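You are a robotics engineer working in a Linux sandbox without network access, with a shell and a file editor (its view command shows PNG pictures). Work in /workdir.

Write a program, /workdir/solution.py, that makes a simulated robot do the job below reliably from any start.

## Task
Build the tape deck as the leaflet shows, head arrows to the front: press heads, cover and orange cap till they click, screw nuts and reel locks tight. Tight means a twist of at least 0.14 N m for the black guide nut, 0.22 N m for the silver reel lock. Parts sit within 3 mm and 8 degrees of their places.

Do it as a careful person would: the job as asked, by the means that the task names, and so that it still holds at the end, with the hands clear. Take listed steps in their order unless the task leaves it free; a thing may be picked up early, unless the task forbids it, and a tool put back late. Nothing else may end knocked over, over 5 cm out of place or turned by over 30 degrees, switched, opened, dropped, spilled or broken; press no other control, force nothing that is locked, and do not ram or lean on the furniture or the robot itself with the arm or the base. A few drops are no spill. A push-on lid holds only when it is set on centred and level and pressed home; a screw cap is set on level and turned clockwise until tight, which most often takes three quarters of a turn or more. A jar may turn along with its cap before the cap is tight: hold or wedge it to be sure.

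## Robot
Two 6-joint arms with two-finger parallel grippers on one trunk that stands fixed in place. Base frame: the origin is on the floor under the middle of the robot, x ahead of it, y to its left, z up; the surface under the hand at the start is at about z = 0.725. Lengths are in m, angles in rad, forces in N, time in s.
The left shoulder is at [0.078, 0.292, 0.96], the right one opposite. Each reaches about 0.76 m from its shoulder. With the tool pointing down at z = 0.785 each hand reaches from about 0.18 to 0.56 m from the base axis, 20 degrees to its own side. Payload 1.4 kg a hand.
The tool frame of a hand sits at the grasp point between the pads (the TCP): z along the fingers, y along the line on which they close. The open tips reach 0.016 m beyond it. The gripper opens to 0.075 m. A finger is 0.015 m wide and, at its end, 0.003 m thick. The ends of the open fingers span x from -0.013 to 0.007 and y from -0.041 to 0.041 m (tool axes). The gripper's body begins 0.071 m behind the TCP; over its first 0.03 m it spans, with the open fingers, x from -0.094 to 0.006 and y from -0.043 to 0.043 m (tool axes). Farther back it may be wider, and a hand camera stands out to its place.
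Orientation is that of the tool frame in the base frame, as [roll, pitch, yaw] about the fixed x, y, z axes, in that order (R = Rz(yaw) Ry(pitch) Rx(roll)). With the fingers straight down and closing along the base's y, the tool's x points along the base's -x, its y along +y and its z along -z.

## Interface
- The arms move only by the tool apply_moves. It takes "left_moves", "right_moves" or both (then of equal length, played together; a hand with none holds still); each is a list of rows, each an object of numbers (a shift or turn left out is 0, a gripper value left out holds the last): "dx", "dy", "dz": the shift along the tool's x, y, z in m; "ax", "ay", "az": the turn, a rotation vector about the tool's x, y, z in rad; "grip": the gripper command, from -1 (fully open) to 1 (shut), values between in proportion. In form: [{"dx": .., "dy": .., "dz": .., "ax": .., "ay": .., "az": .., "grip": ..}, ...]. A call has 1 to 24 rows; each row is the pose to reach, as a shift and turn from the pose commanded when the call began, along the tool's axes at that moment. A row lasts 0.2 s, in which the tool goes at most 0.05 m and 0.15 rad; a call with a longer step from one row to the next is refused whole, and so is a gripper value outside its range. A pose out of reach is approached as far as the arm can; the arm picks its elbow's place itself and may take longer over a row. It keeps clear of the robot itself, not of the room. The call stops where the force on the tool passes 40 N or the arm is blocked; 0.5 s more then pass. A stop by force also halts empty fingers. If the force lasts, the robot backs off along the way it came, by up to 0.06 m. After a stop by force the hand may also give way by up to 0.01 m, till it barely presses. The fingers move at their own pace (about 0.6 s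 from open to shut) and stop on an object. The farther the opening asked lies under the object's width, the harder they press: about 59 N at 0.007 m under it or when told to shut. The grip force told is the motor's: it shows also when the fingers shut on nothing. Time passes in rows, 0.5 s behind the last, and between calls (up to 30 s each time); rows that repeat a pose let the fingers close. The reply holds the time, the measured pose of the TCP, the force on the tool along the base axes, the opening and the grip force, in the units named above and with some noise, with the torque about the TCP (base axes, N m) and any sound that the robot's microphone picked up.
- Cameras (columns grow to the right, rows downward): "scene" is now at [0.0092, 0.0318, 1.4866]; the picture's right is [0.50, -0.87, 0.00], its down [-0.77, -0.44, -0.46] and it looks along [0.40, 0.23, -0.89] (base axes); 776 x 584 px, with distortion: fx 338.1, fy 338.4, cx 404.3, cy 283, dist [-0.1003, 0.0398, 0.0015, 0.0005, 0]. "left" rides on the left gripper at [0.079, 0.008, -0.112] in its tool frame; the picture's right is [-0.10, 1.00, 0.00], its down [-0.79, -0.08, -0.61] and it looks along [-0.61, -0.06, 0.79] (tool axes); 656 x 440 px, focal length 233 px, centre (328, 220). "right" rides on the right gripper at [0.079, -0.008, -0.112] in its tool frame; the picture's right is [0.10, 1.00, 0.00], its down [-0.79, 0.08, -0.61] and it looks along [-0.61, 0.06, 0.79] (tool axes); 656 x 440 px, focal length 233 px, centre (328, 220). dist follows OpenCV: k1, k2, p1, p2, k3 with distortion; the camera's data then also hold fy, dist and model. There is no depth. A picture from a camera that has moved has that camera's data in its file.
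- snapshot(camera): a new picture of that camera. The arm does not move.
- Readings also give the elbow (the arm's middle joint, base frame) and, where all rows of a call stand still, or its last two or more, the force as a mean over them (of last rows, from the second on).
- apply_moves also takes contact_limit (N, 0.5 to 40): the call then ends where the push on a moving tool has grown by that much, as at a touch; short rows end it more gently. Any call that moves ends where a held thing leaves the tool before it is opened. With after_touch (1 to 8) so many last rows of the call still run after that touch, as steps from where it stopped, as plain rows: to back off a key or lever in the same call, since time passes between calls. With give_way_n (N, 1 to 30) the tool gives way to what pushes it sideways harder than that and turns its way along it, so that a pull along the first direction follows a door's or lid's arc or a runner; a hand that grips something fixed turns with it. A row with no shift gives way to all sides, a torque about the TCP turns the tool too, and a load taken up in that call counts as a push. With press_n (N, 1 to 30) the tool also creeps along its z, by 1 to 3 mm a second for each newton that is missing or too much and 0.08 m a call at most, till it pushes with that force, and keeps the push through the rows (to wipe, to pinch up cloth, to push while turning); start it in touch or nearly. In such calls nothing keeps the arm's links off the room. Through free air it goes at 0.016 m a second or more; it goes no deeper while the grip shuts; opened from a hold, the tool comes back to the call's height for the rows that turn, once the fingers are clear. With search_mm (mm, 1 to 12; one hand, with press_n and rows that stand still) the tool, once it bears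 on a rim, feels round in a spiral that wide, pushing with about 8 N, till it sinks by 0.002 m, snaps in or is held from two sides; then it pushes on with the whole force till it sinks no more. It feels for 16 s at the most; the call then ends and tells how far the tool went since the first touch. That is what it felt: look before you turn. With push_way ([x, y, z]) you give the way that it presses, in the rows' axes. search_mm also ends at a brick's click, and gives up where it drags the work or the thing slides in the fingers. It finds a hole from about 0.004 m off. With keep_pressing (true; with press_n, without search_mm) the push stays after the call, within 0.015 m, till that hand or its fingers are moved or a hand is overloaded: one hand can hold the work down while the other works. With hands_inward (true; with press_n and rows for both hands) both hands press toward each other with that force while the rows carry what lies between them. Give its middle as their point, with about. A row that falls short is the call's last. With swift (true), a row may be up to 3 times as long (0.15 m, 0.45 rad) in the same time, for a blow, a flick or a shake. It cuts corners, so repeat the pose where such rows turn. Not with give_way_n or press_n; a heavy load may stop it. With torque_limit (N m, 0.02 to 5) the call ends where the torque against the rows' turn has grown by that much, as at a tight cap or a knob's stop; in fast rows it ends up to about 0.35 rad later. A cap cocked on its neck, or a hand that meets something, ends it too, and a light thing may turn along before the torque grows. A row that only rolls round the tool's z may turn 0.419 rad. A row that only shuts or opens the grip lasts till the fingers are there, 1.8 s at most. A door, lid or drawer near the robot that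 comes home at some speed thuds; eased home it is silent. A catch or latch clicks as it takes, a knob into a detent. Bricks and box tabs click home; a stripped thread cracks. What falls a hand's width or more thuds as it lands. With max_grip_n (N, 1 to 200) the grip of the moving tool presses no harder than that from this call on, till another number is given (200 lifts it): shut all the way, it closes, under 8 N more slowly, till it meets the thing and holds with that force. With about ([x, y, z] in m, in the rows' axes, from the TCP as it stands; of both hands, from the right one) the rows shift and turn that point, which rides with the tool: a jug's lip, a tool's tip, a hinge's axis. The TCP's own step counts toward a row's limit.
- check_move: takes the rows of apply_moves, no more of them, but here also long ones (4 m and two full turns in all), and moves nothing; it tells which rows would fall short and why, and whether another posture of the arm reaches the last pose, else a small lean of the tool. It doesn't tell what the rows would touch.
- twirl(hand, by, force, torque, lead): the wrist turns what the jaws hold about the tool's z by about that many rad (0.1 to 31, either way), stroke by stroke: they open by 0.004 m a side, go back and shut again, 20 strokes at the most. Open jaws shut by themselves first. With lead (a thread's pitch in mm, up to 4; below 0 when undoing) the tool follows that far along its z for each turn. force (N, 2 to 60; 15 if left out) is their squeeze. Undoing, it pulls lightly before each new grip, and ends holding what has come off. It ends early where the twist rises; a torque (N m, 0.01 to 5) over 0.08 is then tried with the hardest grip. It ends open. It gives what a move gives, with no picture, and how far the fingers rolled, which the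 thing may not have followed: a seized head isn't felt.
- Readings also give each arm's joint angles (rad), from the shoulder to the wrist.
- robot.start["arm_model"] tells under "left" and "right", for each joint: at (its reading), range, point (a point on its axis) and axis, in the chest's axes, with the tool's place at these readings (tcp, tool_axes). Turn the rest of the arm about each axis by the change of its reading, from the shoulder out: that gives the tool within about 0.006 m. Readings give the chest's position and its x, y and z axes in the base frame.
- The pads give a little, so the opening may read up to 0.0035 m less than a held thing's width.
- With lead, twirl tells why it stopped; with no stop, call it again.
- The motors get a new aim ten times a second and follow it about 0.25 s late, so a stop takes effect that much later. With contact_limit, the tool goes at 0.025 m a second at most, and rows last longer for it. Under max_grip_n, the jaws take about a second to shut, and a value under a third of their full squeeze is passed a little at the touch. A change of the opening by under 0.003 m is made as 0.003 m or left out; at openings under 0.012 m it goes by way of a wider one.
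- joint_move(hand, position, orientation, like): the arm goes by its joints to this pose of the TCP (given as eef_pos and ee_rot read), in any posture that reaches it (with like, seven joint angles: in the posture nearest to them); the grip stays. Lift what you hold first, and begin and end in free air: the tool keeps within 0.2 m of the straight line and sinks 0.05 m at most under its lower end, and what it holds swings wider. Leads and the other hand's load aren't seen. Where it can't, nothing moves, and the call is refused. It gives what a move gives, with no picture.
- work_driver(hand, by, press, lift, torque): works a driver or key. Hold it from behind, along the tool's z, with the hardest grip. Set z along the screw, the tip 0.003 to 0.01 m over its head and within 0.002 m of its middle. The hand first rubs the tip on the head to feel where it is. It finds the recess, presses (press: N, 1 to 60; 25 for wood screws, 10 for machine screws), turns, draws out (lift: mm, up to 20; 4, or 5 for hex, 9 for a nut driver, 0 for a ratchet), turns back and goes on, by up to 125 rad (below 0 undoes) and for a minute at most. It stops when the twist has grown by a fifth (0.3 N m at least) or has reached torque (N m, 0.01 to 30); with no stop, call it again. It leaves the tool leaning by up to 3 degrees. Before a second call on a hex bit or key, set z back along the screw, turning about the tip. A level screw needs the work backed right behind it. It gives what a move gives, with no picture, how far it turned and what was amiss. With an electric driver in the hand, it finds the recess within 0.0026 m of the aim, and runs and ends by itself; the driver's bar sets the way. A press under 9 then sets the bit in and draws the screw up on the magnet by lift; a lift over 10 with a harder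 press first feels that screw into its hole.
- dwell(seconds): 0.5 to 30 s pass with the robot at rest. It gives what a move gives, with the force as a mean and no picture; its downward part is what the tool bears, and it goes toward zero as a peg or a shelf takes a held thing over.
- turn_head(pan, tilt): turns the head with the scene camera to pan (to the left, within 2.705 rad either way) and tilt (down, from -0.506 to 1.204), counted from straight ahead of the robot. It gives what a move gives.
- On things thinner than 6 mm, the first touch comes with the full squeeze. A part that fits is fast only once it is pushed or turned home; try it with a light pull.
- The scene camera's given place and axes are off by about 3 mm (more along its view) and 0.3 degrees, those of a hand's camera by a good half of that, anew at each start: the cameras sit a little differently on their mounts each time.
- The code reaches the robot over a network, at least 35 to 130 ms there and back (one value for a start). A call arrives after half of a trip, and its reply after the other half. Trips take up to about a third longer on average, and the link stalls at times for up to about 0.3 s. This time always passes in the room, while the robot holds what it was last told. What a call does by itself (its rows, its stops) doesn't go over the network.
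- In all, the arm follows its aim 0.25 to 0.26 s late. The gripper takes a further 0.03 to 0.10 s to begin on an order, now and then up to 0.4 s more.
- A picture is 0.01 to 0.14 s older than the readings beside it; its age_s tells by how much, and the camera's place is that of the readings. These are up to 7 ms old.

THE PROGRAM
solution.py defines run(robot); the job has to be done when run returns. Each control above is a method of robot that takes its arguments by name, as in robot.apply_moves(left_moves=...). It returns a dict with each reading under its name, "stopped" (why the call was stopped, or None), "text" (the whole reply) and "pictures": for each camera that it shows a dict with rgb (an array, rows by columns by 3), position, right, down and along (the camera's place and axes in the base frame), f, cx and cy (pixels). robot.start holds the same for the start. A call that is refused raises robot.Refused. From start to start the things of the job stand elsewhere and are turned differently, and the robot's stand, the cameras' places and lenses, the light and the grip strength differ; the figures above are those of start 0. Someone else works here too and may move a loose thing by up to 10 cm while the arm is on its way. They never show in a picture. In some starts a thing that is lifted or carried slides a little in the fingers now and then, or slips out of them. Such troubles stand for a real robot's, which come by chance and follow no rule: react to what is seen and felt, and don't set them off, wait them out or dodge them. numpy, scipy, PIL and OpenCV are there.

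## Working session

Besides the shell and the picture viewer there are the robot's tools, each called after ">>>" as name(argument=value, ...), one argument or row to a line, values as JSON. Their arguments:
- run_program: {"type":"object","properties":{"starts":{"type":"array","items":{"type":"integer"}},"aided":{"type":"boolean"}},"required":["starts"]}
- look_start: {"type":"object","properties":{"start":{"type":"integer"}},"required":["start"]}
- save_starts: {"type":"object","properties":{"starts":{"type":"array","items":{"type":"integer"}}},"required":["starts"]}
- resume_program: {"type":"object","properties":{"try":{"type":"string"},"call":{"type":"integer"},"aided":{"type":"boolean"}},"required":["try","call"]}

Start 0 reads:
clock: 0.0
left_eef_pos: [0.2747, 0.1912, 1.0336]
left_ee_rot: [3.14, 0.007, 3.14]
left_contact_force: [-0.5, 0.2, 0.0]
left_ft_torque: [-0.01, -0.02, -0.02]
left_finger_gap: 0.075
left_gripper_force: 0.1
left_joint angles: [0.4, 0.045, 0.0, 1.564, 1.527, 1.574, 0.4]
left_elbow: [0.0901, 0.2871, 1.224]
right_eef_pos: [0.3183, -0.1003, 0.9754]
right_ee_rot: [-3.138, 0.003, -3.138]
right_contact_force: [0.7, -0.2, -0.9]
right_ft_torque: [0.02, -0.02, 0.01]
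right_finger_gap: 0.075
right_gripper_force: 0.2
right_joint angles: [0.586, 0.349, 0.0, 1.431, 1.361, 1.574, 0.581]
right_elbow: [0.1519, -0.2391, 1.208]
chest position: [0.0001, 0.0001, 0.96]
chest axes: [[1.0, -0.0004, 0.0], [0.0004, 1.0, 0.0], [0.0, 0.0, 1.0]]
head pan, tilt: [0.524, 1.091]
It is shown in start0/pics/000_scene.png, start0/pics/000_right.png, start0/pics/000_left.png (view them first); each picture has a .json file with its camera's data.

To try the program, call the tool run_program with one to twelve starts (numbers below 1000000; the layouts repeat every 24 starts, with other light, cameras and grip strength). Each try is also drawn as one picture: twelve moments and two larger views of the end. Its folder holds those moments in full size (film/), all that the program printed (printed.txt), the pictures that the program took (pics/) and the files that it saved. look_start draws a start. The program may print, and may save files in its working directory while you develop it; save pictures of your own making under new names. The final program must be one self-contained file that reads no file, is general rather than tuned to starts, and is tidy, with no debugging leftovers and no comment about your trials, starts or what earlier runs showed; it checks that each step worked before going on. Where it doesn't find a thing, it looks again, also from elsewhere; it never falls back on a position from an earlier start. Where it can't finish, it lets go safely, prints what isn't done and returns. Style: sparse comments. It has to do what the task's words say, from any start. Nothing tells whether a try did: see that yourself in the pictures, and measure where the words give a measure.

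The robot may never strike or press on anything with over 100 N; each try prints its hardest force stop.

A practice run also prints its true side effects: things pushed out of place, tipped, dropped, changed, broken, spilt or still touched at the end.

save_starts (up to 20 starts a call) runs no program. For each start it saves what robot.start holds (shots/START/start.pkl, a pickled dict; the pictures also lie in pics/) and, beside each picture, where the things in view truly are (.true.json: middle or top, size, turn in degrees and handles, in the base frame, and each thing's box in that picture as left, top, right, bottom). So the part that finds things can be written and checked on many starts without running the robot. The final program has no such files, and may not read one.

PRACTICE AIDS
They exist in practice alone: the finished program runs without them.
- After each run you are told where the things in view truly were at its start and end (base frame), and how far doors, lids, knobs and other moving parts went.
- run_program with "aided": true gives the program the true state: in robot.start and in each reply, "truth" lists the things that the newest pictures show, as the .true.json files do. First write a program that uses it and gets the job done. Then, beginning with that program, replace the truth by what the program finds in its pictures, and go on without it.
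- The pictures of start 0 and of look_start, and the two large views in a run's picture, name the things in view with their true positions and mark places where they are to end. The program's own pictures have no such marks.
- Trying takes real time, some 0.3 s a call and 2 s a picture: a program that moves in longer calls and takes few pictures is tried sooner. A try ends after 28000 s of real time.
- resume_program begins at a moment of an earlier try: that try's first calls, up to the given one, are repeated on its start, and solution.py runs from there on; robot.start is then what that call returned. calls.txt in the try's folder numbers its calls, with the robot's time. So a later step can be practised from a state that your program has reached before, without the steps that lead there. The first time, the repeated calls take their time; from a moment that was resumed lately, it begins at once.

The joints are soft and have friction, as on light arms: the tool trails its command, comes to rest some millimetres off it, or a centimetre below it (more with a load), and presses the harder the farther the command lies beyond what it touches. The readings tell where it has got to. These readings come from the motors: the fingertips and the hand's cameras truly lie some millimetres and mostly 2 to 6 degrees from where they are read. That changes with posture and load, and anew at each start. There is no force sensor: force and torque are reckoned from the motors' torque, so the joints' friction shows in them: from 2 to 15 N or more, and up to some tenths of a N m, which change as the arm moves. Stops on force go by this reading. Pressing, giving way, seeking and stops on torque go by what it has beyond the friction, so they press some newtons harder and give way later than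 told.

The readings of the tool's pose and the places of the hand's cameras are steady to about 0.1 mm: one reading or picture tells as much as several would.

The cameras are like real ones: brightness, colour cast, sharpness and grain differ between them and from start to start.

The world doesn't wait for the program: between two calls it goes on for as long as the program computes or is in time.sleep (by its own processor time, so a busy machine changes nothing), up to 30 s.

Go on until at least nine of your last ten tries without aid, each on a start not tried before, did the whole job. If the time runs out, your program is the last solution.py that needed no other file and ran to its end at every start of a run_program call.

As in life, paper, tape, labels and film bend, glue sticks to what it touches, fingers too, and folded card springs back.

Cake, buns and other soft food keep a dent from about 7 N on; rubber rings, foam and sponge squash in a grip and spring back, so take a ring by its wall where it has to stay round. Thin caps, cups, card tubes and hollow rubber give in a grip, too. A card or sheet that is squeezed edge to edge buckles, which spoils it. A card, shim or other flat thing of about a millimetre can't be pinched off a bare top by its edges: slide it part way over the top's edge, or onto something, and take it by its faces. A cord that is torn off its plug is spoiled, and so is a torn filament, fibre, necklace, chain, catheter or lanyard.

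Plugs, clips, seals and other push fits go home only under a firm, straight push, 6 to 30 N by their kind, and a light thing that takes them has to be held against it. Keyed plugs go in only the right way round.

```bash
cd /workdir; ls -laR . | head -50; cat start0/pics/*.json; nproc; free -g; python3 -c "import cv2, scipy, numpy; print(cv2.__version__, scipy.__version__, numpy.__version__)"; python3 --version
```

```text
.:
total 16
drwxr-xr-x  4 agent agent 4096 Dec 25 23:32 .
drwxr-xr-x 22 root  root  4096 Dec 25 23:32 ..
drwxr-xr-x  2 agent agent 4096 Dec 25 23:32 pics
drwxr-xr-x  3 agent agent 4096 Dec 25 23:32 start0

./pics:
total 8
drwxr-xr-x 2 agent agent 4096 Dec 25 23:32 .
drwxr-xr-x 4 agent agent 4096 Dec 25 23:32 ..

./start0:
total 12
drwxr-xr-x 3 agent agent 4096 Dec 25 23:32 .
drwxr-xr-x 4 agent agent 4096 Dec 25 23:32 ..
drwxr-xr-x 2 agent agent 4096 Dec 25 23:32 pics

./start0/pics:
total 1580
drwxr-xr-x 2 agent agent   4096 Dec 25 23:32 .
drwxr-xr-x 3 agent agent   4096 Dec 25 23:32 ..
-rw-r--r-- 1 agent agent    198 Jan  1  1970 000_left.json
-rw-r--r-- 1 agent agent 429949 Jan  1  1970 000_left.png
-rw-r--r-- 1 agent agent    200 Jan  1  1970 000_right.json
-rw-r--r-- 1 agent agent 447092 Jan  1  1970 000_right.png
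-rw-r--r-- 1 agent agent    276 Jan  1  1970 000_scene.json
-rw-r--r-- 1 agent agent 713496 Jan  1  1970 000_scene.png
{"position": [0.1951, 0.1997, 1.1457], "right": [0.0983, 0.9951, 0.0015], "down": [0.7823, -0.0782, 0.618], "along": [0.6151, -0.0596, -0.7861], "f": 232.9, "cx": 328.0, "cy": 220.0, "age_s": 0.049}{"position": [0.2396, -0.1085, 1.0876], "right": [-0.1017, 0.9948, -0.0043], "down": [0.7841, 0.0828, 0.6151], "along": [0.6123, 0.0592, -0.7884], "f": 232.9, "cx": 328.0, "cy": 220.0, "age_s": 0.023}{"position": [0.0092, 0.0318, 1.4866], "right": [0.4995, -0.8663, 0.0], "down": [-0.7687, -0.4432, -0.4612], "along": [0.3996, 0.2304, -0.8873], "f": 338.1, "cx": 404.3, "cy": 283.0, "fy": 338.4, "dist": [-0.1003, 0.0398, 0.0015, 0.0005, 0], "model": "radial", "age_s": 0.033}2
               total        used        free      shared  buff/cache   available
Mem:               3           0           3           0           0           3
Swap:              0           0           0
4.12.0 1.16.1 2.3.5
Python 3.13.15
```

View /workdir/start0/pics/000_scene.png

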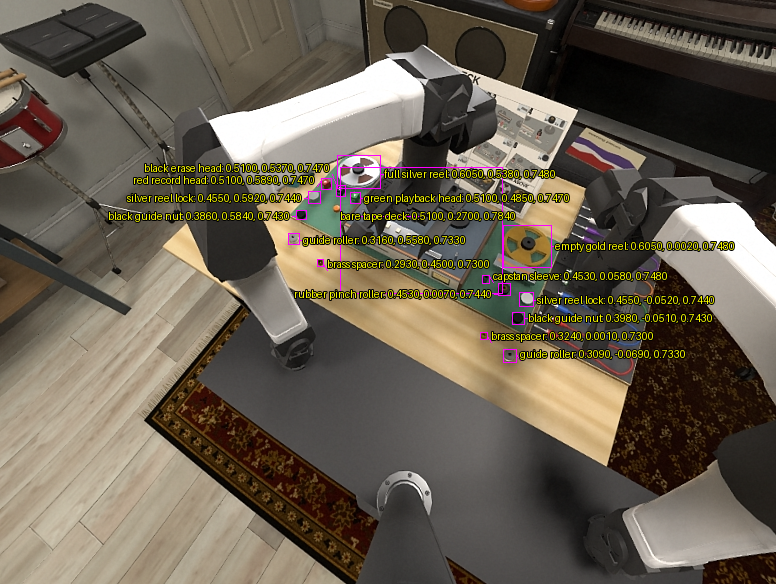

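View /workdir/start0/pics/000_right.png

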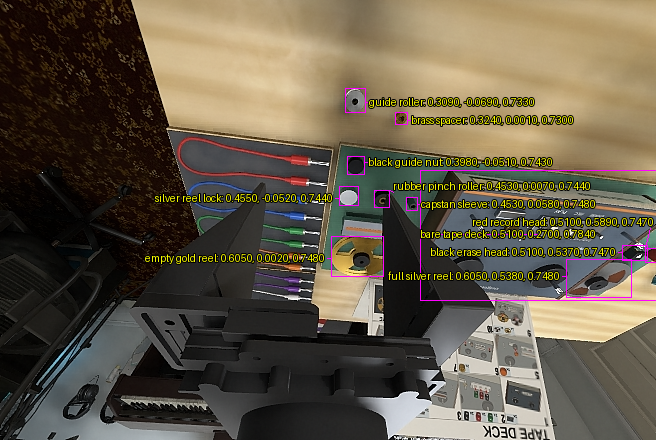

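View /workdir/start0/pics/000_left.png

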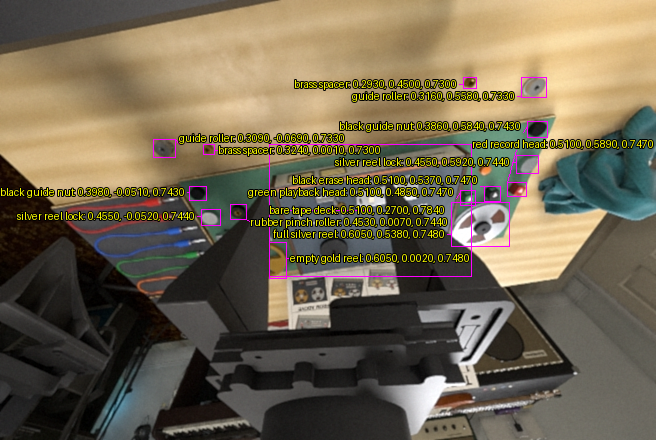

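>>> save_starts(
  starts=[0,1,2,3,4,5,6,7,8,9,10,11],
)

```text
shots/0: start.pkl, pics/000_scene.true.json, pics/000_right.true.json, pics/000_left.true.json
shots/1: start.pkl, pics/000_scene.true.json, pics/000_right.true.json, pics/000_left.true.json
shots/2: start.pkl, pics/000_scene.true.json, pics/000_right.true.json, pics/000_left.true.json
shots/3: start.pkl, pics/000_scene.true.json, pics/000_right.true.json, pics/000_left.true.json
shots/4: start.pkl, pics/000_scene.true.json, pics/000_right.true.json, pics/000_left.true.json
shots/5: start.pkl, pics/000_scene.true.json, pics/000_right.true.json, pics/000_left.true.json
shots/6: start.pkl, pics/000_scene.true.json, pics/000_right.true.json, pics/000_left.true.json
shots/7: start.pkl, pics/000_scene.true.json, pics/000_right.true.json, pics/000_left.true.json
shots/8: start.pkl, pics/000_scene.true.json, pics/000_right.true.json, pics/000_left.true.json
shots/9: start.pkl, pics/000_scene.true.json, pics/000_right.true.json, pics/000_left.true.json
shots/10: start.pkl, pics/000_scene.true.json, pics/000_right.true.json, pics/000_left.true.json
shots/11: start.pkl, pics/000_scene.true.json, pics/000_right.true.json, pics/000_left.true.json
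```

>>> look_start(
  start=1,
)

```text
clock: 0.0
left_eef_pos: [0.3115, 0.238, 0.9749]
left_ee_rot: [-3.138, -0.014, 3.138]
left_contact_force: [0.0, 0.7, -0.2]
left_ft_torque: [-0.03, -0.01, 0.01]
left_finger_gap: 0.075
left_gripper_force: 0.1
left_joint angles: [0.204, 0.124, 0.0, 1.716, 1.314, 1.564, 0.201]
left_elbow: [0.112, 0.2891, 1.2221]
right_eef_pos: [0.2668, -0.061, 1.0151]
right_ee_rot: [-3.138, 0.003, -3.138]
right_contact_force: [-0.2, -0.5, 0.8]
right_ft_torque: [0.0, -0.01, 0.0]
right_finger_gap: 0.075
right_gripper_force: 0.0
right_joint angles: [0.764, 0.3, 0.0, 1.337, 1.504, 1.574, 0.759]
right_elbow: [0.1308, -0.2321, 1.2119]
chest position: [-0.0001, 0.0001, 0.9601]
chest axes: [[1.0, -0.0004, 0.0], [0.0004, 1.0, 0.0], [0.0, 0.0, 1.0]]
head pan, tilt: [0.51, 1.08]
pictures: runs/002_start1/pics/000_scene.png, runs/002_start1/pics/000_right.png, runs/002_start1/pics/000_left.png
```

```bash
cd /workdir; ls -R shots/0 runs; cat shots/0/pics/000_scene.true.json; echo; python3 -c "
import pickle
d=pickle.load(open('shots/0/start.pkl','rb'))
for k,v in d.items():
    if k=='pictures':
        for c,p in v.items(): print(c,{a:(b if a!='rgb' else b.shape) for a,b in p.items()})
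    else: print(repr(k),':',v)
"
```

```text
runs:
002_start1

runs/002_start1:
pics

runs/002_start1/pics:
000_left.json
000_left.png
000_right.json
000_right.png
000_scene.json
000_scene.png

shots/0:
pics
start.pkl

shots/0/pics:
000_left.json
000_left.png
000_left.true.json
000_right.json
000_right.png
000_right.true.json
000_scene.json
000_scene.png
000_scene.true.json
{"time_s": 0.0, "things": [{"name": "bare tape deck", "centre": [0.51, 0.27, 0.784], "size": [0.346, 0.244, 0.094], "yaw": -90.0, "tilt": 0, "foot_top_z": [0.737, 0.83], "box": [340, 167, 502, 293]}, {"name": "brass spacer", "centre": [0.293, 0.45, 0.73], "size": [0.015, 0.014, 0.01], "yaw": -158.0, "tilt": 0, "foot_top_z": [0.725, 0.735], "box": [317, 259, 323, 266]}, {"name": "guide roller", "centre": [0.316, 0.558, 0.733], "size": [0.026, 0.026, 0.016], "yaw": -145.0, "tilt": 0, "foot_top_z": [0.725, 0.741], "box": [288, 233, 299, 244]}, {"name": "brass spacer", "centre": [0.324, 0.001, 0.73], "size": [0.015, 0.014, 0.01], "yaw": -128.0, "tilt": 0, "foot_top_z": [0.725, 0.735], "box": [480, 332, 487, 339]}, {"name": "guide roller", "centre": [0.309, -0.069, 0.733], "size": [0.026, 0.026, 0.016], "yaw": 176.0, "tilt": 0, "foot_top_z": [0.725, 0.741], "box": [503, 349, 516, 362]}, {"name": "capstan sleeve", "centre": [0.453, 0.058, 0.748], "size": [0.013, 0.012, 0.022], "yaw": -90.0, "tilt": 0, "foot_top_z": [0.737, 0.759], "box": [482, 275, 489, 283]}, {"name": "rubber pinch roller", "centre": [0.453, 0.007, 0.744], "size": [0.028, 0.028, 0.014], "yaw": -90.0, "tilt": 0, "foot_top_z": [0.737, 0.751], "box": [498, 283, 510, 295]}, {"name": "full silver reel", "centre": [0.605, 0.538, 0.748], "size": [0.127, 0.127, 0.022], "yaw": -90.0, "tilt": 0, "foot_top_z": [0.737, 0.759], "box": [337, 155, 380,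 188]}, {"name": "empty gold reel", "centre": [0.605, 0.002, 0.748], "size": [0.127, 0.127, 0.022], "yaw": -90.0, "tilt": 0, "foot_top_z": [0.737, 0.759], "box": [503, 225, 551, 267]}, {"name": "black guide nut", "centre": [0.386, 0.584, 0.743], "size": [0.026, 0.026, 0.013], "yaw": 160.0, "tilt": 0, "foot_top_z": [0.737, 0.75], "box": [296, 210, 306, 219]}, {"name": "silver reel lock", "centre": [0.455, 0.592, 0.744], "size": [0.032, 0.032, 0.014], "yaw": -90.0, "tilt": 0, "foot_top_z": [0.737, 0.751], "box": [308, 191, 320, 203]}, {"name": "black guide nut", "centre": [0.398, -0.051, 0.743], "size": [0.026, 0.026, 0.013], "yaw": -90.0, "tilt": 0, "foot_top_z": [0.737, 0.75], "box": [512, 312, 524, 324]}, {"name": "silver reel lock", "centre": [0.455, -0.052, 0.744], "size": [0.032, 0.032, 0.014], "yaw": -90.0, "tilt": 0, "foot_top_z": [0.737, 0.751], "box": [519, 292, 533, 306]}, {"name": "black erase head", "centre": [0.51, 0.537, 0.747], "size": [0.018, 0.022, 0.021], "yaw": -78.0, "tilt": 0, "foot_top_z": [0.737, 0.758], "box": [336, 185, 345, 196]}, {"name": "red record head", "centre": [0.51, 0.589, 0.747], "size": [0.018, 0.022, 0.021], "yaw": -105.0, "tilt": 0, "foot_top_z": [0.737, 0.758], "box": [321, 178, 331, 189]}, {"name": "green playback head", "centre": [0.51, 0.485, 0.747], "size": [0.018, 0.022, 0.021], "yaw": -82.0, "tilt": 0, "foot_top_z": [0.737, 0.758], "box": [350, 192, 360, 203]}]}
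'stopped' : None
'text' : clock: 0.0
left_eef_pos: [0.2747, 0.1912, 1.0336]
left_ee_rot: [3.14, 0.007, 3.14]
left_contact_force: [-0.5, 0.2, 0.0]
left_ft_torque: [-0.01, -0.02, -0.02]
left_finger_gap: 0.075
left_gripper_force: 0.1
left_joint angles: [0.4, 0.045, 0.0, 1.564, 1.527, 1.574, 0.4]
left_elbow: [0.0901, 0.2871, 1.224]
right_eef_pos: [0.3183, -0.1003, 0.9754]
right_ee_rot: [-3.138, 0.003, -3.138]
right_contact_force: [0.7, -0.2, -0.9]
right_ft_torque: [0.02, -0.02, 0.01]
right_finger_gap: 0.075
right_gripper_force: 0.2
right_joint angles: [0.586, 0.349, 0.0, 1.431, 1.361, 1.574, 0.581]
right_elbow: [0.1519, -0.2391, 1.208]
chest position: [0.0001, 0.0001, 0.96]
chest axes: [[1.0, -0.0004, 0.0], [0.0004, 1.0, 0.0], [0.0, 0.0, 1.0]]
head pan, tilt: [0.524, 1.091]
'clock' : 0.0
'left_eef_pos' : [0.2747, 0.1912, 1.0336]
'left_ee_rot' : [3.14, 0.007, 3.14]
'left_contact_force' : [-0.5, 0.2, 0.0]
'left_ft_torque' : [-0.01, -0.02, -0.02]
'left_finger_gap' : 0.075
'left_gripper_force' : 0.1
'left_joint angles' : [0.4, 0.045, 0.0, 1.564, 1.527, 1.574, 0.4]
'left_elbow' : [0.0901, 0.2871, 1.224]
'right_eef_pos' : [0.3183, -0.1003, 0.9754]
'right_ee_rot' : [-3.138, 0.003, -3.138]
'right_contact_force' : [0.7, -0.2, -0.9]
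'right_ft_torque' : [0.02, -0.02, 0.01]
'right_finger_gap' : 0.075
'right_gripper_force' : 0.2
'right_joint angles' : [0.586, 0.349, 0.0, 1.431, 1.361, 1.574, 0.581]
'right_elbow' : [0.1519, -0.2391, 1.208]
'chest position' : [0.0001, 0.0001, 0.96]
'chest axes' : [[1.0, -0.0004, 0.0], [0.0004, 1.0, 0.0], [0.0, 0.0, 1.0]]
'head pan, tilt' : [0.524, 1.091]
scene {'position': array([0.0092, 0.0318, 1.4866]), 'right': array([ 0.4995, -0.8663,  0.    ]), 'down': array([-0.7687, -0.4432, -0.4612]), 'along': array([ 0.3996,  0.2304, -0.8873]), 'f': 338.1, 'cx': 404.3, 'cy': 283.0, 'fy': 338.4, 'dist': array([-0.1003,  0.0398,  0.0015,  0.0005,  0.    ]), 'model': 'radial', 'age_s': 0.033, 'rgb': (584, 776, 3)}
right {'position': array([ 0.2396, -0.1085,  1.0876]), 'right': array([-0.1017,  0.9948, -0.0043]), 'down': array([0.7841, 0.0828, 0.6151]), 'along': array([ 0.6123,  0.0592, -0.7884]), 'f': 232.9, 'cx': 328.0, 'cy': 220.0, 'age_s': 0.023, 'rgb': (440, 656, 3)}
left {'position': array([0.1951, 0.1997, 1.1457]), 'right': array([0.0983, 0.9951, 0.0015]), 'down': array([ 0.7823, -0.0782,  0.618 ]), 'along': array([ 0.6151, -0.0596, -0.7861]), 'f': 232.9, 'cx': 328.0, 'cy': 220.0, 'age_s': 0.049, 'rgb': (440, 656, 3)}
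'arm_model' : {'left': {'at': [0.39985, 0.04625, 0.0, 1.56382, 1.52629, 1.57499, 0.39916], 'range': [[-2.58309, 3.01942], [-1.53589, 2.05949], [0.0, 0.0], [0.03491, 3.05433], [-1.53589, 1.53589], [0.03491, 3.10669], [-2.05949, 2.05949]], 'point': [[0.06, 0.3, -0.0409], [0.0784, 0.2922, 0.0], [0.0784, 0.2922, 0.0], [0.0897, 0.2874, 0.2637], [0.3173, 0.1912, 0.3141], [0.3541, 0.1757, 0.2403], [0.3179, 0.1912, 0.2048]], 'axis': [[0.0, 0.0, -1.0], [0.3893, 0.9211, 0.0], [0.0, 0.0, 0.0], [0.3893, 0.9211, 0.0], [0.3893, 0.9211, 0.0], [0.9211, -0.3893, 0.0052], [-0.0065, -0.0018, 1.0]], 'slides': [False, False, False, False, False, False, False], 'tcp': [0.2748, 0.1914, 0.0735], 'tool_axes': [[-1.0, 0.0007, -0.0065], [0.0007, 1.0, 0.0018], [0.0065, 0.0018, -1.0]]}, 'right': {'at': [0.58591, 0.34941, 0.0, 1.43065, 1.36083, 1.57464, 0.58189], 'range': [[-2.58309, 3.01942], [-1.53589, 2.05949], [0.0, 0.0], [0.03491, 3.05433], [-1.53589, 1.53589], [0.03491, 3.10669], [-2.05949, 2.05949]], 'point': [[0.06, -0.3, -0.0409], [0.0767, -0.2889, 0.0], [0.0767, -0.2889, 0.0], [0.152, -0.2389, 0.248], [0.362, -0.0996, 0.2559], [0.395, -0.0777, 0.1819], [0.3622, -0.0996, 0.1466]], 'axis': [[0.0, 0.0, 1.0], [-0.5529, 0.8333, 0.0], [0.0, 0.0, 0.0], [-0.5529, 0.8333, 0.0], [-0.5529, 0.8333, 0.0], [-0.8333, -0.5529, -0.0008], [0.0028, -0.0027, -1.0]], 'slides': [False, False, False, False, False, False, False], 'tcp': [0.3186, -0.1002, 0.0154], 'tool_axes': [[-1.0, -0.004, -0.0028], [-0.004, 1.0, -0.0027], [0.0028, -0.0027, -1.0]]}}
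```

View /workdir/runs/002_start1/pics/000_scene.png

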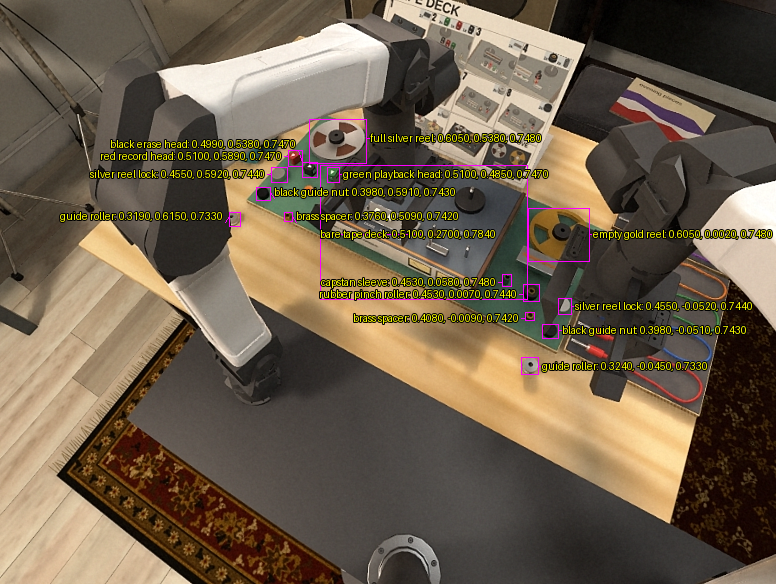

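>>> save_starts(
  starts=[12,13,14,15,16,17,18,19,20,21,22,23],
)

```text
shots/12: start.pkl, pics/000_scene.true.json, pics/000_right.true.json, pics/000_left.true.json
shots/13: start.pkl, pics/000_scene.true.json, pics/000_right.true.json, pics/000_left.true.json
shots/14: start.pkl, pics/000_scene.true.json, pics/000_right.true.json, pics/000_left.true.json
shots/15: start.pkl, pics/000_scene.true.json, pics/000_right.true.json, pics/000_left.true.json
shots/16: start.pkl, pics/000_scene.true.json, pics/000_right.true.json, pics/000_left.true.json
shots/17: start.pkl, pics/000_scene.true.json, pics/000_right.true.json, pics/000_left.true.json
shots/18: start.pkl, pics/000_scene.true.json, pics/000_right.true.json, pics/000_left.true.json
shots/19: start.pkl, pics/000_scene.true.json, pics/000_right.true.json, pics/000_left.true.json
shots/20: start.pkl, pics/000_scene.true.json, pics/000_right.true.json, pics/000_left.true.json
shots/21: start.pkl, pics/000_scene.true.json, pics/000_right.true.json, pics/000_left.true.json
shots/22: start.pkl, pics/000_scene.true.json, pics/000_right.true.json, pics/000_left.true.json
shots/23: start.pkl, pics/000_scene.true.json, pics/000_right.true.json, pics/000_left.true.json
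```

```bash
cd /workdir; cat > tab.py <<'E'
import json,pickle,glob,collections
for s in range(24):
    th={}
    for c in ['scene','left','right']:
        for t in json.load(open(f'shots/{s}/pics/000_{c}.true.json'))['things']:
            th[(t['name'],tuple(t['centre']))]=t
    d=pickle.load(open(f'shots/{s}/start.pkl','rb'))
    p=d['pictures']
    print('---',s,'L',d['left_eef_pos'],'R',d['right_eef_pos'],'chest',d['chest position'],'head',d['head pan, tilt'],'f',p['scene']['f'],p['left']['f'],p['right']['f'],p['scene']['rgb'].shape,p['left']['rgb'].shape,p['scene']['position'], p['left'].get('dist'))
    print('  '+'; '.join(f"{k[0]} {list(k[1])} {t['yaw']:.0f}"+(f" T{t['tilt']}" if t['tilt'] else '') for k,t in sorted(th.items())))
E
python3 tab.py
```

```text
--- 0 L [0.2747, 0.1912, 1.0336] R [0.3183, -0.1003, 0.9754] chest [0.0001, 0.0001, 0.96] head [0.524, 1.091] f 338.1 232.9 232.9 (584, 776, 3) (440, 656, 3) [0.0092 0.0318 1.4866] None
  bare tape deck [0.51, 0.27, 0.784] -90; black erase head [0.51, 0.537, 0.747] -78; black guide nut [0.386, 0.584, 0.743] 160; black guide nut [0.398, -0.051, 0.743] -90; brass spacer [0.293, 0.45, 0.73] -158; brass spacer [0.324, 0.001, 0.73] -128; capstan sleeve [0.453, 0.058, 0.748] -90; empty gold reel [0.605, 0.002, 0.748] -90; full silver reel [0.605, 0.538, 0.748] -90; green playback head [0.51, 0.485, 0.747] -82; guide roller [0.309, -0.069, 0.733] 176; guide roller [0.316, 0.558, 0.733] -145; red record head [0.51, 0.589, 0.747] -105; rubber pinch roller [0.453, 0.007, 0.744] -90; silver reel lock [0.455, -0.052, 0.744] -90; silver reel lock [0.455, 0.592, 0.744] -90
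--- 1 L [0.3115, 0.238, 0.9749] R [0.2668, -0.061, 1.0151] chest [-0.0001, 0.0001, 0.9601] head [0.51, 1.08] f 449.5 232.9 232.9 (584, 776, 3) (440, 656, 3) [0.0103 0.0314 1.4874] None
  bare tape deck [0.51, 0.27, 0.784] -90; black erase head [0.499, 0.538, 0.747] 1; black guide nut [0.398, -0.051, 0.743] -90; black guide nut [0.398, 0.591, 0.743] -90; brass spacer [0.376, 0.509, 0.742] 116; brass spacer [0.408, -0.009, 0.742] -150; capstan sleeve [0.453, 0.058, 0.748] -90; empty gold reel [0.605, 0.002, 0.748] -90; full silver reel [0.605, 0.538, 0.748] -90; green playback head [0.51, 0.485, 0.747] -82; guide roller [0.319, 0.615, 0.733] -6; guide roller [0.324, -0.045, 0.733] -148; red record head [0.51, 0.589, 0.747] -105; rubber pinch roller [0.453, 0.007, 0.744] -90; silver reel lock [0.455, -0.052, 0.744] -90; silver reel lock [0.455, 0.592, 0.744] -90
--- 2 L [0.2397, 0.487, 1.0292] R [0.2569, -0.0906, 1.024] chest [-0.0, -0.0002, 0.9599] head [0.648, 1.056] f 331.4 232.9 232.9 (584, 776, 3) (440, 656, 3) [0.0067 0.0399 1.489 ] None
  bare tape deck [0.51, 0.27, 0.784] -90; black erase head [0.51, 0.537, 0.747] -78; black guide nut [0.398, -0.051, 0.743] -90; black guide nut [0.398, 0.591, 0.743] -90; brass spacer [0.314, 0.059, 0.73] 112; brass spacer [0.408, 0.706, 0.73] 107; capstan sleeve [0.453, 0.058, 0.748] -90; empty gold reel [0.605, 0.002, 0.748] -90; full silver reel [0.605, 0.538, 0.748] -90; green playback head [0.51, 0.485, 0.747] -82; guide roller [0.348, 0.506, 0.738] 94 T90; guide roller [0.352, -0.111, 0.733] 88; red record head [0.51, 0.589, 0.747] -105; rubber pinch roller [0.453, 0.007, 0.744] -90; silver reel lock [0.455, -0.052, 0.744] -90; silver reel lock [0.455, 0.592, 0.744] -90
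--- 3 L [0.236, 0.4948, 0.9752] R [0.2627, -0.0839, 1.0265] chest [-0.0001, -0.0, 0.9599] head [0.33, 1.026] f 396.1 232.9 232.9 (584, 776, 3) (440, 656, 3) [0.0184 0.0221 1.491 ] None
  bare tape deck [0.51, 0.27, 0.784] -90; black erase head [0.51, 0.537, 0.747] -78; black guide nut [0.398, 0.591, 0.743] -90; black guide nut [0.407, -0.041, 0.743] -105; brass spacer [0.359, 0.599, 0.73] 143; brass spacer [0.374, 0.057, 0.742] 159; capstan sleeve [0.655, 0.094, 0.748] 96; empty gold reel [0.605, 0.002, 0.748] -90; full silver reel [0.605, 0.538, 0.748] -90; green playback head [0.505, 0.472, 0.747] 89; guide roller [0.315, 0.643, 0.733] 24; guide roller [0.342, -0.031, 0.733] -35; red record head [0.51, 0.589, 0.747] -105; rubber pinch roller [0.453, 0.007, 0.744] -90; silver reel lock [0.455, -0.052, 0.744] -90; silver reel lock [0.455, 0.592, 0.744] -90
--- 4 L [0.3073, 0.2484, 1.0272] R [0.2702, -0.033, 0.9759] chest [-0.0001, 0.0001, 0.9599] head [0.389, 1.033] f 320.9 232.9 232.9 (584, 776, 3) (440, 656, 3) [0.0164 0.0257 1.4905] None
  bare tape deck [0.51, 0.32, 0.784] -90; black erase head [0.51, 0.587, 0.747] -78; black guide nut [0.398, -0.001, 0.743] -90; black guide nut [0.398, 0.641, 0.743] -90; brass spacer [0.27, 0.131, 0.73] -19; brass spacer [0.356, 0.594, 0.73] 148; capstan sleeve [0.453, 0.108, 0.748] -90; empty gold reel [0.605, 0.052, 0.748] -90; full silver reel [0.605, 0.588, 0.748] -90; green playback head [0.512, 0.52, 0.747] -36; guide roller [0.31, 0.063, 0.733] -123; guide roller [0.32, 0.535, 0.733] -52; red record head [0.51, 0.639, 0.747] -105; rubber pinch roller [0.453, 0.057, 0.744] -90; silver reel lock [0.455, -0.002, 0.744] -90; silver reel lock [0.455, 0.642, 0.744] -90
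--- 5 L [0.3197, 0.2322, 1.0042] R [0.3138, -0.1122, 0.9754] chest [0.0001, -0.0, 0.9598] head [0.539, 1.038] f 416.4 232.9 232.9 (584, 776, 3) (440, 656, 3) [0.0117 0.0345 1.4902] None
  bare tape deck [0.51, 0.27, 0.784] -90; black erase head [0.51, 0.537, 0.747] -78; black guide nut [0.384, 0.607, 0.743] 178; black guide nut [0.398, -0.051, 0.743] -90; brass spacer [0.213, 0.077, 0.73] 47; brass spacer [0.314, 0.553, 0.73] 166; capstan sleeve [0.453, 0.058, 0.748] -90; empty gold reel [0.605, 0.002, 0.748] -90; full silver reel [0.605, 0.538, 0.748] -90; green playback head [0.51, 0.485, 0.747] -82; guide roller [0.351, 0.525, 0.738] -89 T90; guide roller [0.353, -0.051, 0.733] -83; red record head [0.51, 0.589, 0.747] -105; rubber pinch roller [0.453, 0.007, 0.744] -90; silver reel lock [0.455, -0.052, 0.744] -90; silver reel lock [0.455, 0.592, 0.744] -90
--- 6 L [0.2962, 0.2603, 1.0335] R [0.2703, -0.0302, 1.0028] chest [0.0, 0.0, 0.96] head [0.391, 1.066] f 447.3 232.9 232.9 (584, 776, 3) (440, 656, 3) [0.0144 0.025  1.4883] None
  bare tape deck [0.51, 0.32, 0.784] -90; black erase head [0.51, 0.587, 0.747] -78; black guide nut [0.398, -0.001, 0.743] -90; black guide nut [0.398, 0.641, 0.743] -90; brass spacer [0.215, 0.094, 0.73] -135; brass spacer [0.327, 0.492, 0.73] -29; capstan sleeve [0.453, 0.108, 0.748] -90; empty gold reel [0.605, 0.052, 0.748] -90; full silver reel [0.605, 0.588, 0.748] -90; green playback head [0.51, 0.535, 0.747] -82; guide roller [0.342, 0.706, 0.733] -29; guide roller [0.36, 0.046, 0.74] -92 T45; red record head [0.514, 0.624, 0.747] 96; rubber pinch roller [0.453, 0.057, 0.744] -90; silver reel lock [0.455, -0.002, 0.744] -90; silver reel lock [0.455, 0.642, 0.744] -90
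--- 7 L [0.2296, 0.4999, 0.975] R [0.2662, -0.0585, 0.9761] chest [0.0001, 0.0001, 0.9601] head [0.36, 0.934] f 392.3 232.9 232.9 (584, 776, 3) (440, 656, 3) [0.023  0.0259 1.4976] None
  bare tape deck [0.51, 0.27, 0.784] -90; black erase head [0.51, 0.537, 0.747] -78; black guide nut [0.398, -0.051, 0.743] -90; black guide nut [0.398, 0.591, 0.743] -90; brass spacer [0.305, -0.128, 0.73] -46; brass spacer [0.322, 0.658, 0.73] 99; capstan sleeve [0.453, 0.058, 0.748] -90; empty gold reel [0.605, 0.002, 0.748] -90; full silver reel [0.605, 0.538, 0.748] -90; green playback head [0.51, 0.485, 0.747] -82; guide roller [0.317, 0.062, 0.733] 118; guide roller [0.356, 0.542, 0.733] -62; red record head [0.513, 0.605, 0.747] 164; rubber pinch roller [0.464, 0.007, 0.744] -87; silver reel lock [0.455, -0.052, 0.744] -90; silver reel lock [0.456, 0.602, 0.744] 125
--- 8 L [0.2381, 0.4885, 1.0052] R [0.2661, -0.0619, 0.9752] chest [0.0002, -0.0, 0.9601] head [0.527, 1.035] f 411.9 232.9 232.9 (584, 776, 3) (440, 656, 3) [0.0123 0.0339 1.4904] None
  bare tape deck [0.51, 0.27, 0.784] -90; black erase head [0.494, 0.534, 0.747] 107; black guide nut [0.398, -0.051, 0.743] -90; black guide nut [0.398, 0.591, 0.743] -90; brass spacer [0.299, 0.459, 0.73] -175; brass spacer [0.326, -0.141, 0.73] 46; capstan sleeve [0.654, 0.1, 0.748] -77; empty gold reel [0.605, 0.002, 0.748] -90; full silver reel [0.605, 0.538, 0.748] -90; green playback head [0.51, 0.485, 0.747] -82; guide roller [0.315, -0.091, 0.733] 19; guide roller [0.315, 0.602, 0.733] -24; red record head [0.51, 0.589, 0.747] -105; rubber pinch roller [0.453, 0.007, 0.744] -90; silver reel lock [0.455, -0.052, 0.744] -90; silver reel lock [0.455, 0.592, 0.744] -90
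--- 9 L [0.2066, 0.5149, 0.9746] R [0.3001, -0.3992, 0.9749] chest [0.0001, -0.0, 0.9599] head [0.696, 1.164] f 324.3 232.9 232.9 (584, 776, 3) (440, 656, 3) [-1.1000e-03  3.7600e-02  1.4822e+00] None
  bare tape deck [0.51, 0.32, 0.784] -90; black erase head [0.51, 0.587, 0.747] -78; black guide nut [0.398, -0.001, 0.743] -90; black guide nut [0.398, 0.641, 0.743] -90; brass spacer [0.203, 0.603, 0.73] 70; brass spacer [0.371, 0.088, 0.742] -132; capstan sleeve [0.453, 0.108, 0.748] -90; empty gold reel [0.605, 0.052, 0.748] -90; full silver reel [0.605, 0.588, 0.748] -90; green playback head [0.51, 0.535, 0.747] -82; guide roller [0.318, 0.119, 0.733] 171; guide roller [0.33, 0.602, 0.733] -5; red record head [0.51, 0.624, 0.747] 175; rubber pinch roller [0.453, 0.057, 0.744] -90; silver reel lock [0.455, -0.002, 0.744] -90; silver reel lock [0.455, 0.642, 0.744] -90
--- 10 L [0.3252, 0.2249, 1.0121] R [0.3187, -0.1002, 0.9755] chest [0.0002, -0.0001, 0.96] head [0.389, 1.122] f 344.1 232.9 232.9 (584, 776, 3) (440, 656, 3) [0.011  0.0234 1.4848] None
  bare tape deck [0.51, 0.27, 0.784] -90; black erase head [0.51, 0.537, 0.747] -78; black guide nut [0.394, 0.581, 0.743] -100; black guide nut [0.398, -0.051, 0.743] -90; brass spacer [0.256, 0.01, 0.73] 140; capstan sleeve [0.453, 0.058, 0.748] -90; empty gold reel [0.605, 0.002, 0.748] -90; full silver reel [0.605, 0.538, 0.748] -90; green playback head [0.51, 0.485, 0.747] -82; guide roller [0.33, -0.055, 0.733] -5; guide roller [0.335, 0.481, 0.733] 76; head cover [0.511, 0.002, 0.751] -90; red record head [0.51, 0.589, 0.747] -105; rubber pinch roller [0.453, 0.007, 0.744] -90; silver reel lock [0.455, -0.052, 0.744] -90; silver reel lock [0.455, 0.592, 0.744] -90
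--- 11 L [0.1999, 0.5248, 1.0183] R [0.2724, -0.0236, 0.9766] chest [0.0001, -0.0001, 0.96] head [0.412, 1.037] f 377.4 232.9 232.9 (584, 776, 3) (440, 656, 3) [0.0157 0.027  1.4903] None
  bare tape deck [0.491, 0.364, 0.782] 0 T1; black erase head [0.51, 0.587, 0.747] -78; black guide nut [0.398, -0.001, 0.743] -90; black guide nut [0.398, 0.641, 0.743] -90; brass spacer [0.274, 0.132, 0.73] -105; brass spacer [0.308, 0.518, 0.73] 2; capstan sleeve [0.453, 0.108, 0.748] -90; empty gold reel [0.605, 0.052, 0.748] -90; full silver reel [0.605, 0.588, 0.748] -90; green playback head [0.51, 0.535, 0.747] -82; guide roller [0.302, 0.657, 0.733] 51; guide roller [0.347, 0.155, 0.733] 81; red record head [0.51, 0.639, 0.747] -105; rubber pinch roller [0.457, 0.151, 0.744] 116; silver reel lock [0.455, -0.002, 0.744] -90; silver reel lock [0.455, 0.642, 0.744] -90
--- 12 L [0.3162, 0.2362, 0.975] R [0.2638, -0.0693, 0.9753] chest [0.0001, 0.0001, 0.9601] head [0.471, 1.07] f 374.2 232.9 232.9 (584, 776, 3) (440, 656, 3) [0.0121 0.0296 1.488 ] None
  bare tape deck [0.51, 0.27, 0.784] -90; black erase head [0.51, 0.537, 0.747] -78; black guide nut [0.398, -0.051, 0.743] -90; black guide nut [0.398, 0.591, 0.743] -90; brass spacer [0.327, -0.117, 0.73] 52; brass spacer [0.372, 0.52, 0.742] -153; capstan sleeve [0.464, 0.044, 0.748] 38; empty gold reel [0.605, 0.002, 0.748] -90; full silver reel [0.605, 0.538, 0.748] -90; green playback head [0.51, 0.485, 0.747] -82; guide roller [0.3, 0.007, 0.733] -112; guide roller [0.32, 0.623, 0.733] 146; red record head [0.51, 0.589, 0.747] -105; rubber pinch roller [0.453, 0.007, 0.744] -90; silver reel lock [0.455, -0.052, 0.744] -90; silver reel lock [0.455, 0.592, 0.744] -90
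--- 13 L [0.2288, 0.5001, 0.9747] R [0.2703, -0.0343, 0.9758] chest [0.0, -0.0001, 0.96] head [0.391, 1.042] f 372.5 232.9 232.9 (584, 776, 3) (440, 656, 3) [0.0159 0.0255 1.4898] None
  bare tape deck [0.51, 0.27, 0.784] -90; black erase head [0.51, 0.537, 0.747] -78; black guide nut [0.398, -0.051, 0.743] -90; black guide nut [0.398, 0.591, 0.743] -90; brass spacer [0.308, 0.64, 0.73] 87; brass spacer [0.365, -0.095, 0.73] 75; capstan sleeve [0.453, 0.058, 0.748] -90; empty gold reel [0.605, 0.002, 0.748] -90; full silver reel [0.605, 0.538, 0.748] -90; green playback head [0.51, 0.485, 0.747] -82; guide roller [0.315, 0.443, 0.733] -134; guide roller [0.352, 0.074, 0.733] 160; red record head [0.51, 0.589, 0.747] -105; rubber pinch roller [0.453, 0.007, 0.744] -90; silver reel lock [0.455, -0.052, 0.744] -90; silver reel lock [0.455, 0.592, 0.744] -90
--- 14 L [0.2307, 0.4967, 0.9754] R [0.2625, -0.0767, 0.9754] chest [0.0, 0.0001, 0.9599] head [0.532, 0.974] f 410.0 232.9 232.9 (584, 776, 3) (440, 656, 3) [0.0155 0.0362 1.4947] None
  bare tape deck [0.51, 0.27, 0.784] -90; black erase head [0.51, 0.537, 0.747] -78; black guide nut [0.393, -0.043, 0.743] 89; black guide nut [0.398, 0.591, 0.743] -90; brass spacer [0.261, 0.027, 0.73] -155; brass spacer [0.392, 0.513, 0.742] 151; capstan sleeve [0.453, 0.058, 0.748] -90; empty gold reel [0.605, 0.002, 0.748] -90; full silver reel [0.605, 0.538, 0.748] -90; green playback head [0.51, 0.485, 0.747] -82; guide roller [0.303, 0.435, 0.733] 132; guide roller [0.319, 0.022, 0.733] -100; red record head [0.51, 0.589, 0.747] -105; rubber pinch roller [0.453, 0.007, 0.744] -90; silver reel lock [0.455, -0.052, 0.744] -90; silver reel lock [0.455, 0.592, 0.744] -90
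--- 15 L [0.232, 0.498, 0.9751] R [0.2701, -0.045, 0.9962] chest [-0.0001, -0.0001, 0.9601] head [0.532, 1.066] f 385.7 232.9 232.9 (584, 776, 3) (440, 656, 3) [0.0104 0.0331 1.4883] None
  bare tape deck [0.51, 0.27, 0.784] -90; black erase head [0.51, 0.537, 0.747] -78; black guide nut [0.398, 0.591, 0.743] -90; black guide nut [0.406, -0.042, 0.743] -28; brass spacer [0.238, 0.655, 0.73] 37; brass spacer [0.361, -0.085, 0.73] -141; capstan sleeve [0.453, 0.058, 0.748] -90; empty gold reel [0.605, 0.002, 0.748] -90; full silver reel [0.605, 0.538, 0.748] -90; green playback head [0.51, 0.485, 0.747] -82; guide roller [0.323, 0.441, 0.733] 48; guide roller [0.347, 0.021, 0.738] -88 T90; red record head [0.51, 0.589, 0.747] -105; rubber pinch roller [0.453, 0.007, 0.744] -90; silver reel lock [0.455, -0.052, 0.744] -90; silver reel lock [0.455, 0.592, 0.744] -90
--- 16 L [0.2414, 0.4852, 1.0075] R [0.2565, -0.0952, 1.0226] chest [0.0002, 0.0001, 0.9599] head [0.307, 1.023] f 369.4 232.9 232.9 (584, 776, 3) (440, 656, 3) [0.019  0.0207 1.4912] None
  bare tape deck [0.51, 0.27, 0.784] -90; black erase head [0.51, 0.537, 0.747] -78; black guide nut [0.398, -0.051, 0.743] -90; black guide nut [0.398, 0.591, 0.743] -90; brass spacer [0.313, 0.677, 0.73] 108; brass spacer [0.325, 0.096, 0.73] 65; capstan sleeve [0.453, 0.058, 0.748] -90; empty gold reel [0.605, 0.002, 0.748] -90; full silver reel [0.621, 0.544, 0.748] 84; green playback head [0.51, 0.485, 0.747] -82; guide roller [0.353, 0.402, 0.733] 42; guide roller [0.362, -0.135, 0.733] -39; red record head [0.504, 0.606, 0.747] 46; rubber pinch roller [0.453, 0.007, 0.744] -90; silver reel lock [0.447, 0.585, 0.744] -29; silver reel lock [0.455, -0.052, 0.744] -90
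--- 17 L [0.232, 0.4999, 0.9756] R [0.3191, -0.0966, 0.9757] chest [0.0001, -0.0001, 0.9601] head [0.445, 1.086] f 353.9 232.9 232.9 (584, 776, 3) (440, 656, 3) [0.0119 0.0277 1.4871] None
  bare tape deck [0.51, 0.27, 0.784] -90; black erase head [0.51, 0.537, 0.747] -78; black guide nut [0.383, 0.596, 0.743] -10; black guide nut [0.398, -0.051, 0.743] -90; brass spacer [0.276, -0.103, 0.73] -27; brass spacer [0.296, 0.449, 0.73] 5; capstan sleeve [0.453, 0.058, 0.748] -90; empty gold reel [0.605, 0.002, 0.748] -90; full silver reel [0.605, 0.538, 0.748] -90; green playback head [0.498, 0.493, 0.747] 175; guide roller [0.305, 0.029, 0.733] -78; guide roller [0.306, 0.616, 0.733] -141; red record head [0.51, 0.589, 0.747] -105; rubber pinch roller [0.453, 0.007, 0.744] -90; silver reel lock [0.455, -0.052, 0.744] -90; silver reel lock [0.455, 0.592, 0.744] -90
--- 18 L [0.1992, 0.5179, 1.0181] R [0.2716, -0.0208, 0.9757] chest [0.0, 0.0002, 0.9599] head [0.574, 1.047] f 385.4 232.9 232.9 (584, 776, 3) (440, 656, 3) [0.01   0.0362 1.4895] None
  bare tape deck [0.51, 0.37, 0.784] -90; black erase head [0.51, 0.637, 0.747] -78; black guide nut [0.398, 0.691, 0.743] -90; black guide nut [0.408, 0.068, 0.743] -64; brass spacer [0.329, 0.142, 0.73] -152; brass spacer [0.381, 0.794, 0.73] -88; capstan sleeve [0.453, 0.158, 0.748] -90; empty gold reel [0.605, 0.102, 0.748] -90; full silver reel [0.605, 0.638, 0.748] -90; green playback head [0.51, 0.585, 0.747] -82; guide roller [0.353, -0.005, 0.733] 165; guide roller [0.355, 0.651, 0.733] -49; red record head [0.515, 0.708, 0.747] -96; rubber pinch roller [0.453, 0.107, 0.744] -90; silver reel lock [0.455, 0.048, 0.744] -90; silver reel lock [0.455, 0.692, 0.744] -90
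--- 19 L [0.2391, 0.4929, 0.9743] R [0.2573, -0.0828, 1.014] chest [-0.0, -0.0001, 0.96] head [0.541, 1.11] f 343.1 232.9 232.9 (584, 776, 3) (440, 656, 3) [0.0075 0.0322 1.4855] None
  bare tape deck [0.51, 0.27, 0.784] -90; black erase head [0.51, 0.537, 0.747] -78; black guide nut [0.398, -0.051, 0.743] -90; black guide nut [0.398, 0.591, 0.743] -90; brass spacer [0.252, 0.41, 0.73] -156; brass spacer [0.414, 0.074, 0.742] -141; capstan sleeve [0.453, 0.058, 0.748] -90; empty gold reel [0.605, 0.002, 0.748] -90; full silver reel [0.605, 0.538, 0.748] -90; green playback head [0.51, 0.485, 0.747] -82; guide roller [0.31, -0.079, 0.733] -2; guide roller [0.332, 0.614, 0.733] 100; red record head [0.51, 0.589, 0.747] -105; rubber pinch roller [0.453, 0.007, 0.744] -90; silver reel lock [0.446, 0.57, 0.744] -151; silver reel lock [0.455, -0.052, 0.744] -90
--- 20 L [0.2283, 0.496, 1.0054] R [0.3192, -0.0985, 0.9756] chest [-0.0001, -0.0001, 0.9599] head [0.38, 1.072] f 441.0 232.9 232.9 (584, 776, 3) (440, 656, 3) [0.0144 0.0242 1.488 ] None
  bare tape deck [0.51, 0.27, 0.784] -90; black erase head [0.51, 0.537, 0.747] -78; black guide nut [0.397, 0.574, 0.743] 68; black guide nut [0.398, -0.051, 0.743] -90; brass spacer [0.229, 0.506, 0.73] -178; brass spacer [0.232, 0.021, 0.73] -137; capstan sleeve [0.453, 0.058, 0.748] -90; empty gold reel [0.605, 0.002, 0.748] -90; full silver reel [0.605, 0.538, 0.748] -90; green playback head [0.493, 0.496, 0.747] -94; guide roller [0.316, 0.058, 0.733] 105; guide roller [0.351, 0.418, 0.733] 131; red record head [0.51, 0.589, 0.747] -105; rubber pinch roller [0.453, 0.007, 0.744] -90; silver reel lock [0.455, -0.052, 0.744] -90; silver reel lock [0.455, 0.592, 0.744] -90
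--- 21 L [0.2302, 0.4931, 1.0216] R [0.3148, -0.1086, 0.9756] chest [-0.0001, 0.0001, 0.9601] head [0.367, 1.011] f 390.3 232.9 232.9 (584, 776, 3) (440, 656, 3) [0.0184 0.0247 1.4921] None
  bare tape deck [0.51, 0.27, 0.784] -90; black erase head [0.51, 0.537, 0.747] -78; black guide nut [0.398, -0.051, 0.743] -90; black guide nut [0.398, 0.591, 0.743] -90; brass spacer [0.266, 0.04, 0.73] 43; brass spacer [0.359, 0.601, 0.73] -58; capstan sleeve [0.453, 0.058, 0.748] -90; empty gold reel [0.605, 0.002, 0.748] -90; full silver reel [0.605, 0.538, 0.748] -90; green playback head [0.498, 0.497, 0.747] -44; guide roller [0.341, 0.015, 0.733] 160; guide roller [0.36, 0.668, 0.733] -9; red record head [0.51, 0.589, 0.747] -105; rubber pinch roller [0.453, 0.007, 0.744] -90; silver reel lock [0.455, -0.052, 0.744] -90; silver reel lock [0.455, 0.592, 0.744] -90
--- 22 L [0.2077, 0.5133, 1.0268] R [0.2715, -0.0252, 1.0003] chest [-0.0001, 0.0, 0.9601] head [0.471, 1.03] f 404.4 232.9 232.9 (584, 776, 3) (440, 656, 3) [0.0144 0.0307 1.4907] None
  bare tape deck [0.508, 0.336, 0.784] -7; black erase head [0.51, 0.587, 0.747] -78; black guide nut [0.379, 0.633, 0.743] 83; black guide nut [0.397, -0.013, 0.743] -97; brass spacer [0.272, 0.482, 0.73] 61; brass spacer [0.357, 0.092, 0.73] -139; capstan sleeve [0.505, 0.137, 0.748] -97; empty gold reel [0.605, 0.052, 0.748] -90; full silver reel [0.605, 0.588, 0.748] -90; green playback head [0.51, 0.535, 0.747] -82; guide roller [0.309, 0.098, 0.733] -47; guide roller [0.316, 0.583, 0.733] 138; red record head [0.51, 0.639, 0.747] -105; rubber pinch roller [0.453, 0.057, 0.744] -90; silver reel lock [0.455, -0.002, 0.744] -90; silver reel lock [0.455, 0.642, 0.744] -90
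--- 23 L [0.2525, 0.4739, 0.9756] R [0.3194, -0.0987, 0.9767] chest [0.0001, 0.0, 0.96] head [0.389, 0.878] f 348.3 232.9 232.9 (584, 776, 3) (440, 656, 3) [0.0249 0.0291 1.5017] None
  bare tape deck [0.558, 0.231, 0.784] 176; black erase head [0.56, 0.487, 0.747] -78; black guide nut [0.448, -0.101, 0.743] -90; black guide nut [0.448, 0.541, 0.743] -90; brass spacer [0.217, 0.353, 0.73] 16; brass spacer [0.384, 0.045, 0.73] -147; capstan sleeve [0.503, 0.008, 0.748] -90; empty gold reel [0.655, -0.048, 0.748] -90; full silver reel [0.655, 0.488, 0.748] -90; green playback head [0.56, 0.435, 0.747] -82; guide roller [0.359, -0.081, 0.733] 147; guide roller [0.397, 0.624, 0.733] -46; red record head [0.56, 0.539, 0.747] -105; rubber pinch roller [0.503, -0.043, 0.744] -90; silver reel lock [0.505, -0.102, 0.744] -90; silver reel lock [0.505, 0.542, 0.744] -90
```

```bash
cd /workdir; mkdir -p v; cat > mont.py <<'E'
import sys,cv2,numpy as np
def mont(files,out,cols=2,scale=1.0):
    ims=[cv2.imread(f) if isinstance(f,str) else f for f in files]
    ims=[cv2.resize(i,None,fx=scale,fy=scale,interpolation=cv2.INTER_CUBIC if scale>1 else cv2.INTER_AREA) for i in ims]
    h=max(i.shape[0] for i in ims);w=max(i.shape[1] for i in ims)
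    rows=(len(ims)+cols-1)//cols
    M=np.zeros((rows*h,cols*w,3),np.uint8)
    for k,i in enumerate(ims):
        M[k//cols*h:k//cols*h+i.shape[0],k%cols*w:k%cols*w+i.shape[1]]=i
    cv2.imwrite(out,M)
if __name__=='__main__':
    mont(sys.argv[4:],sys.argv[1],int(sys.argv[2]),float(sys.argv[3]))
E
python3 mont.py v/a.png 2 1 shots/{11,22,23,9}/pics/000_scene.png
```

```text
(no output)
```

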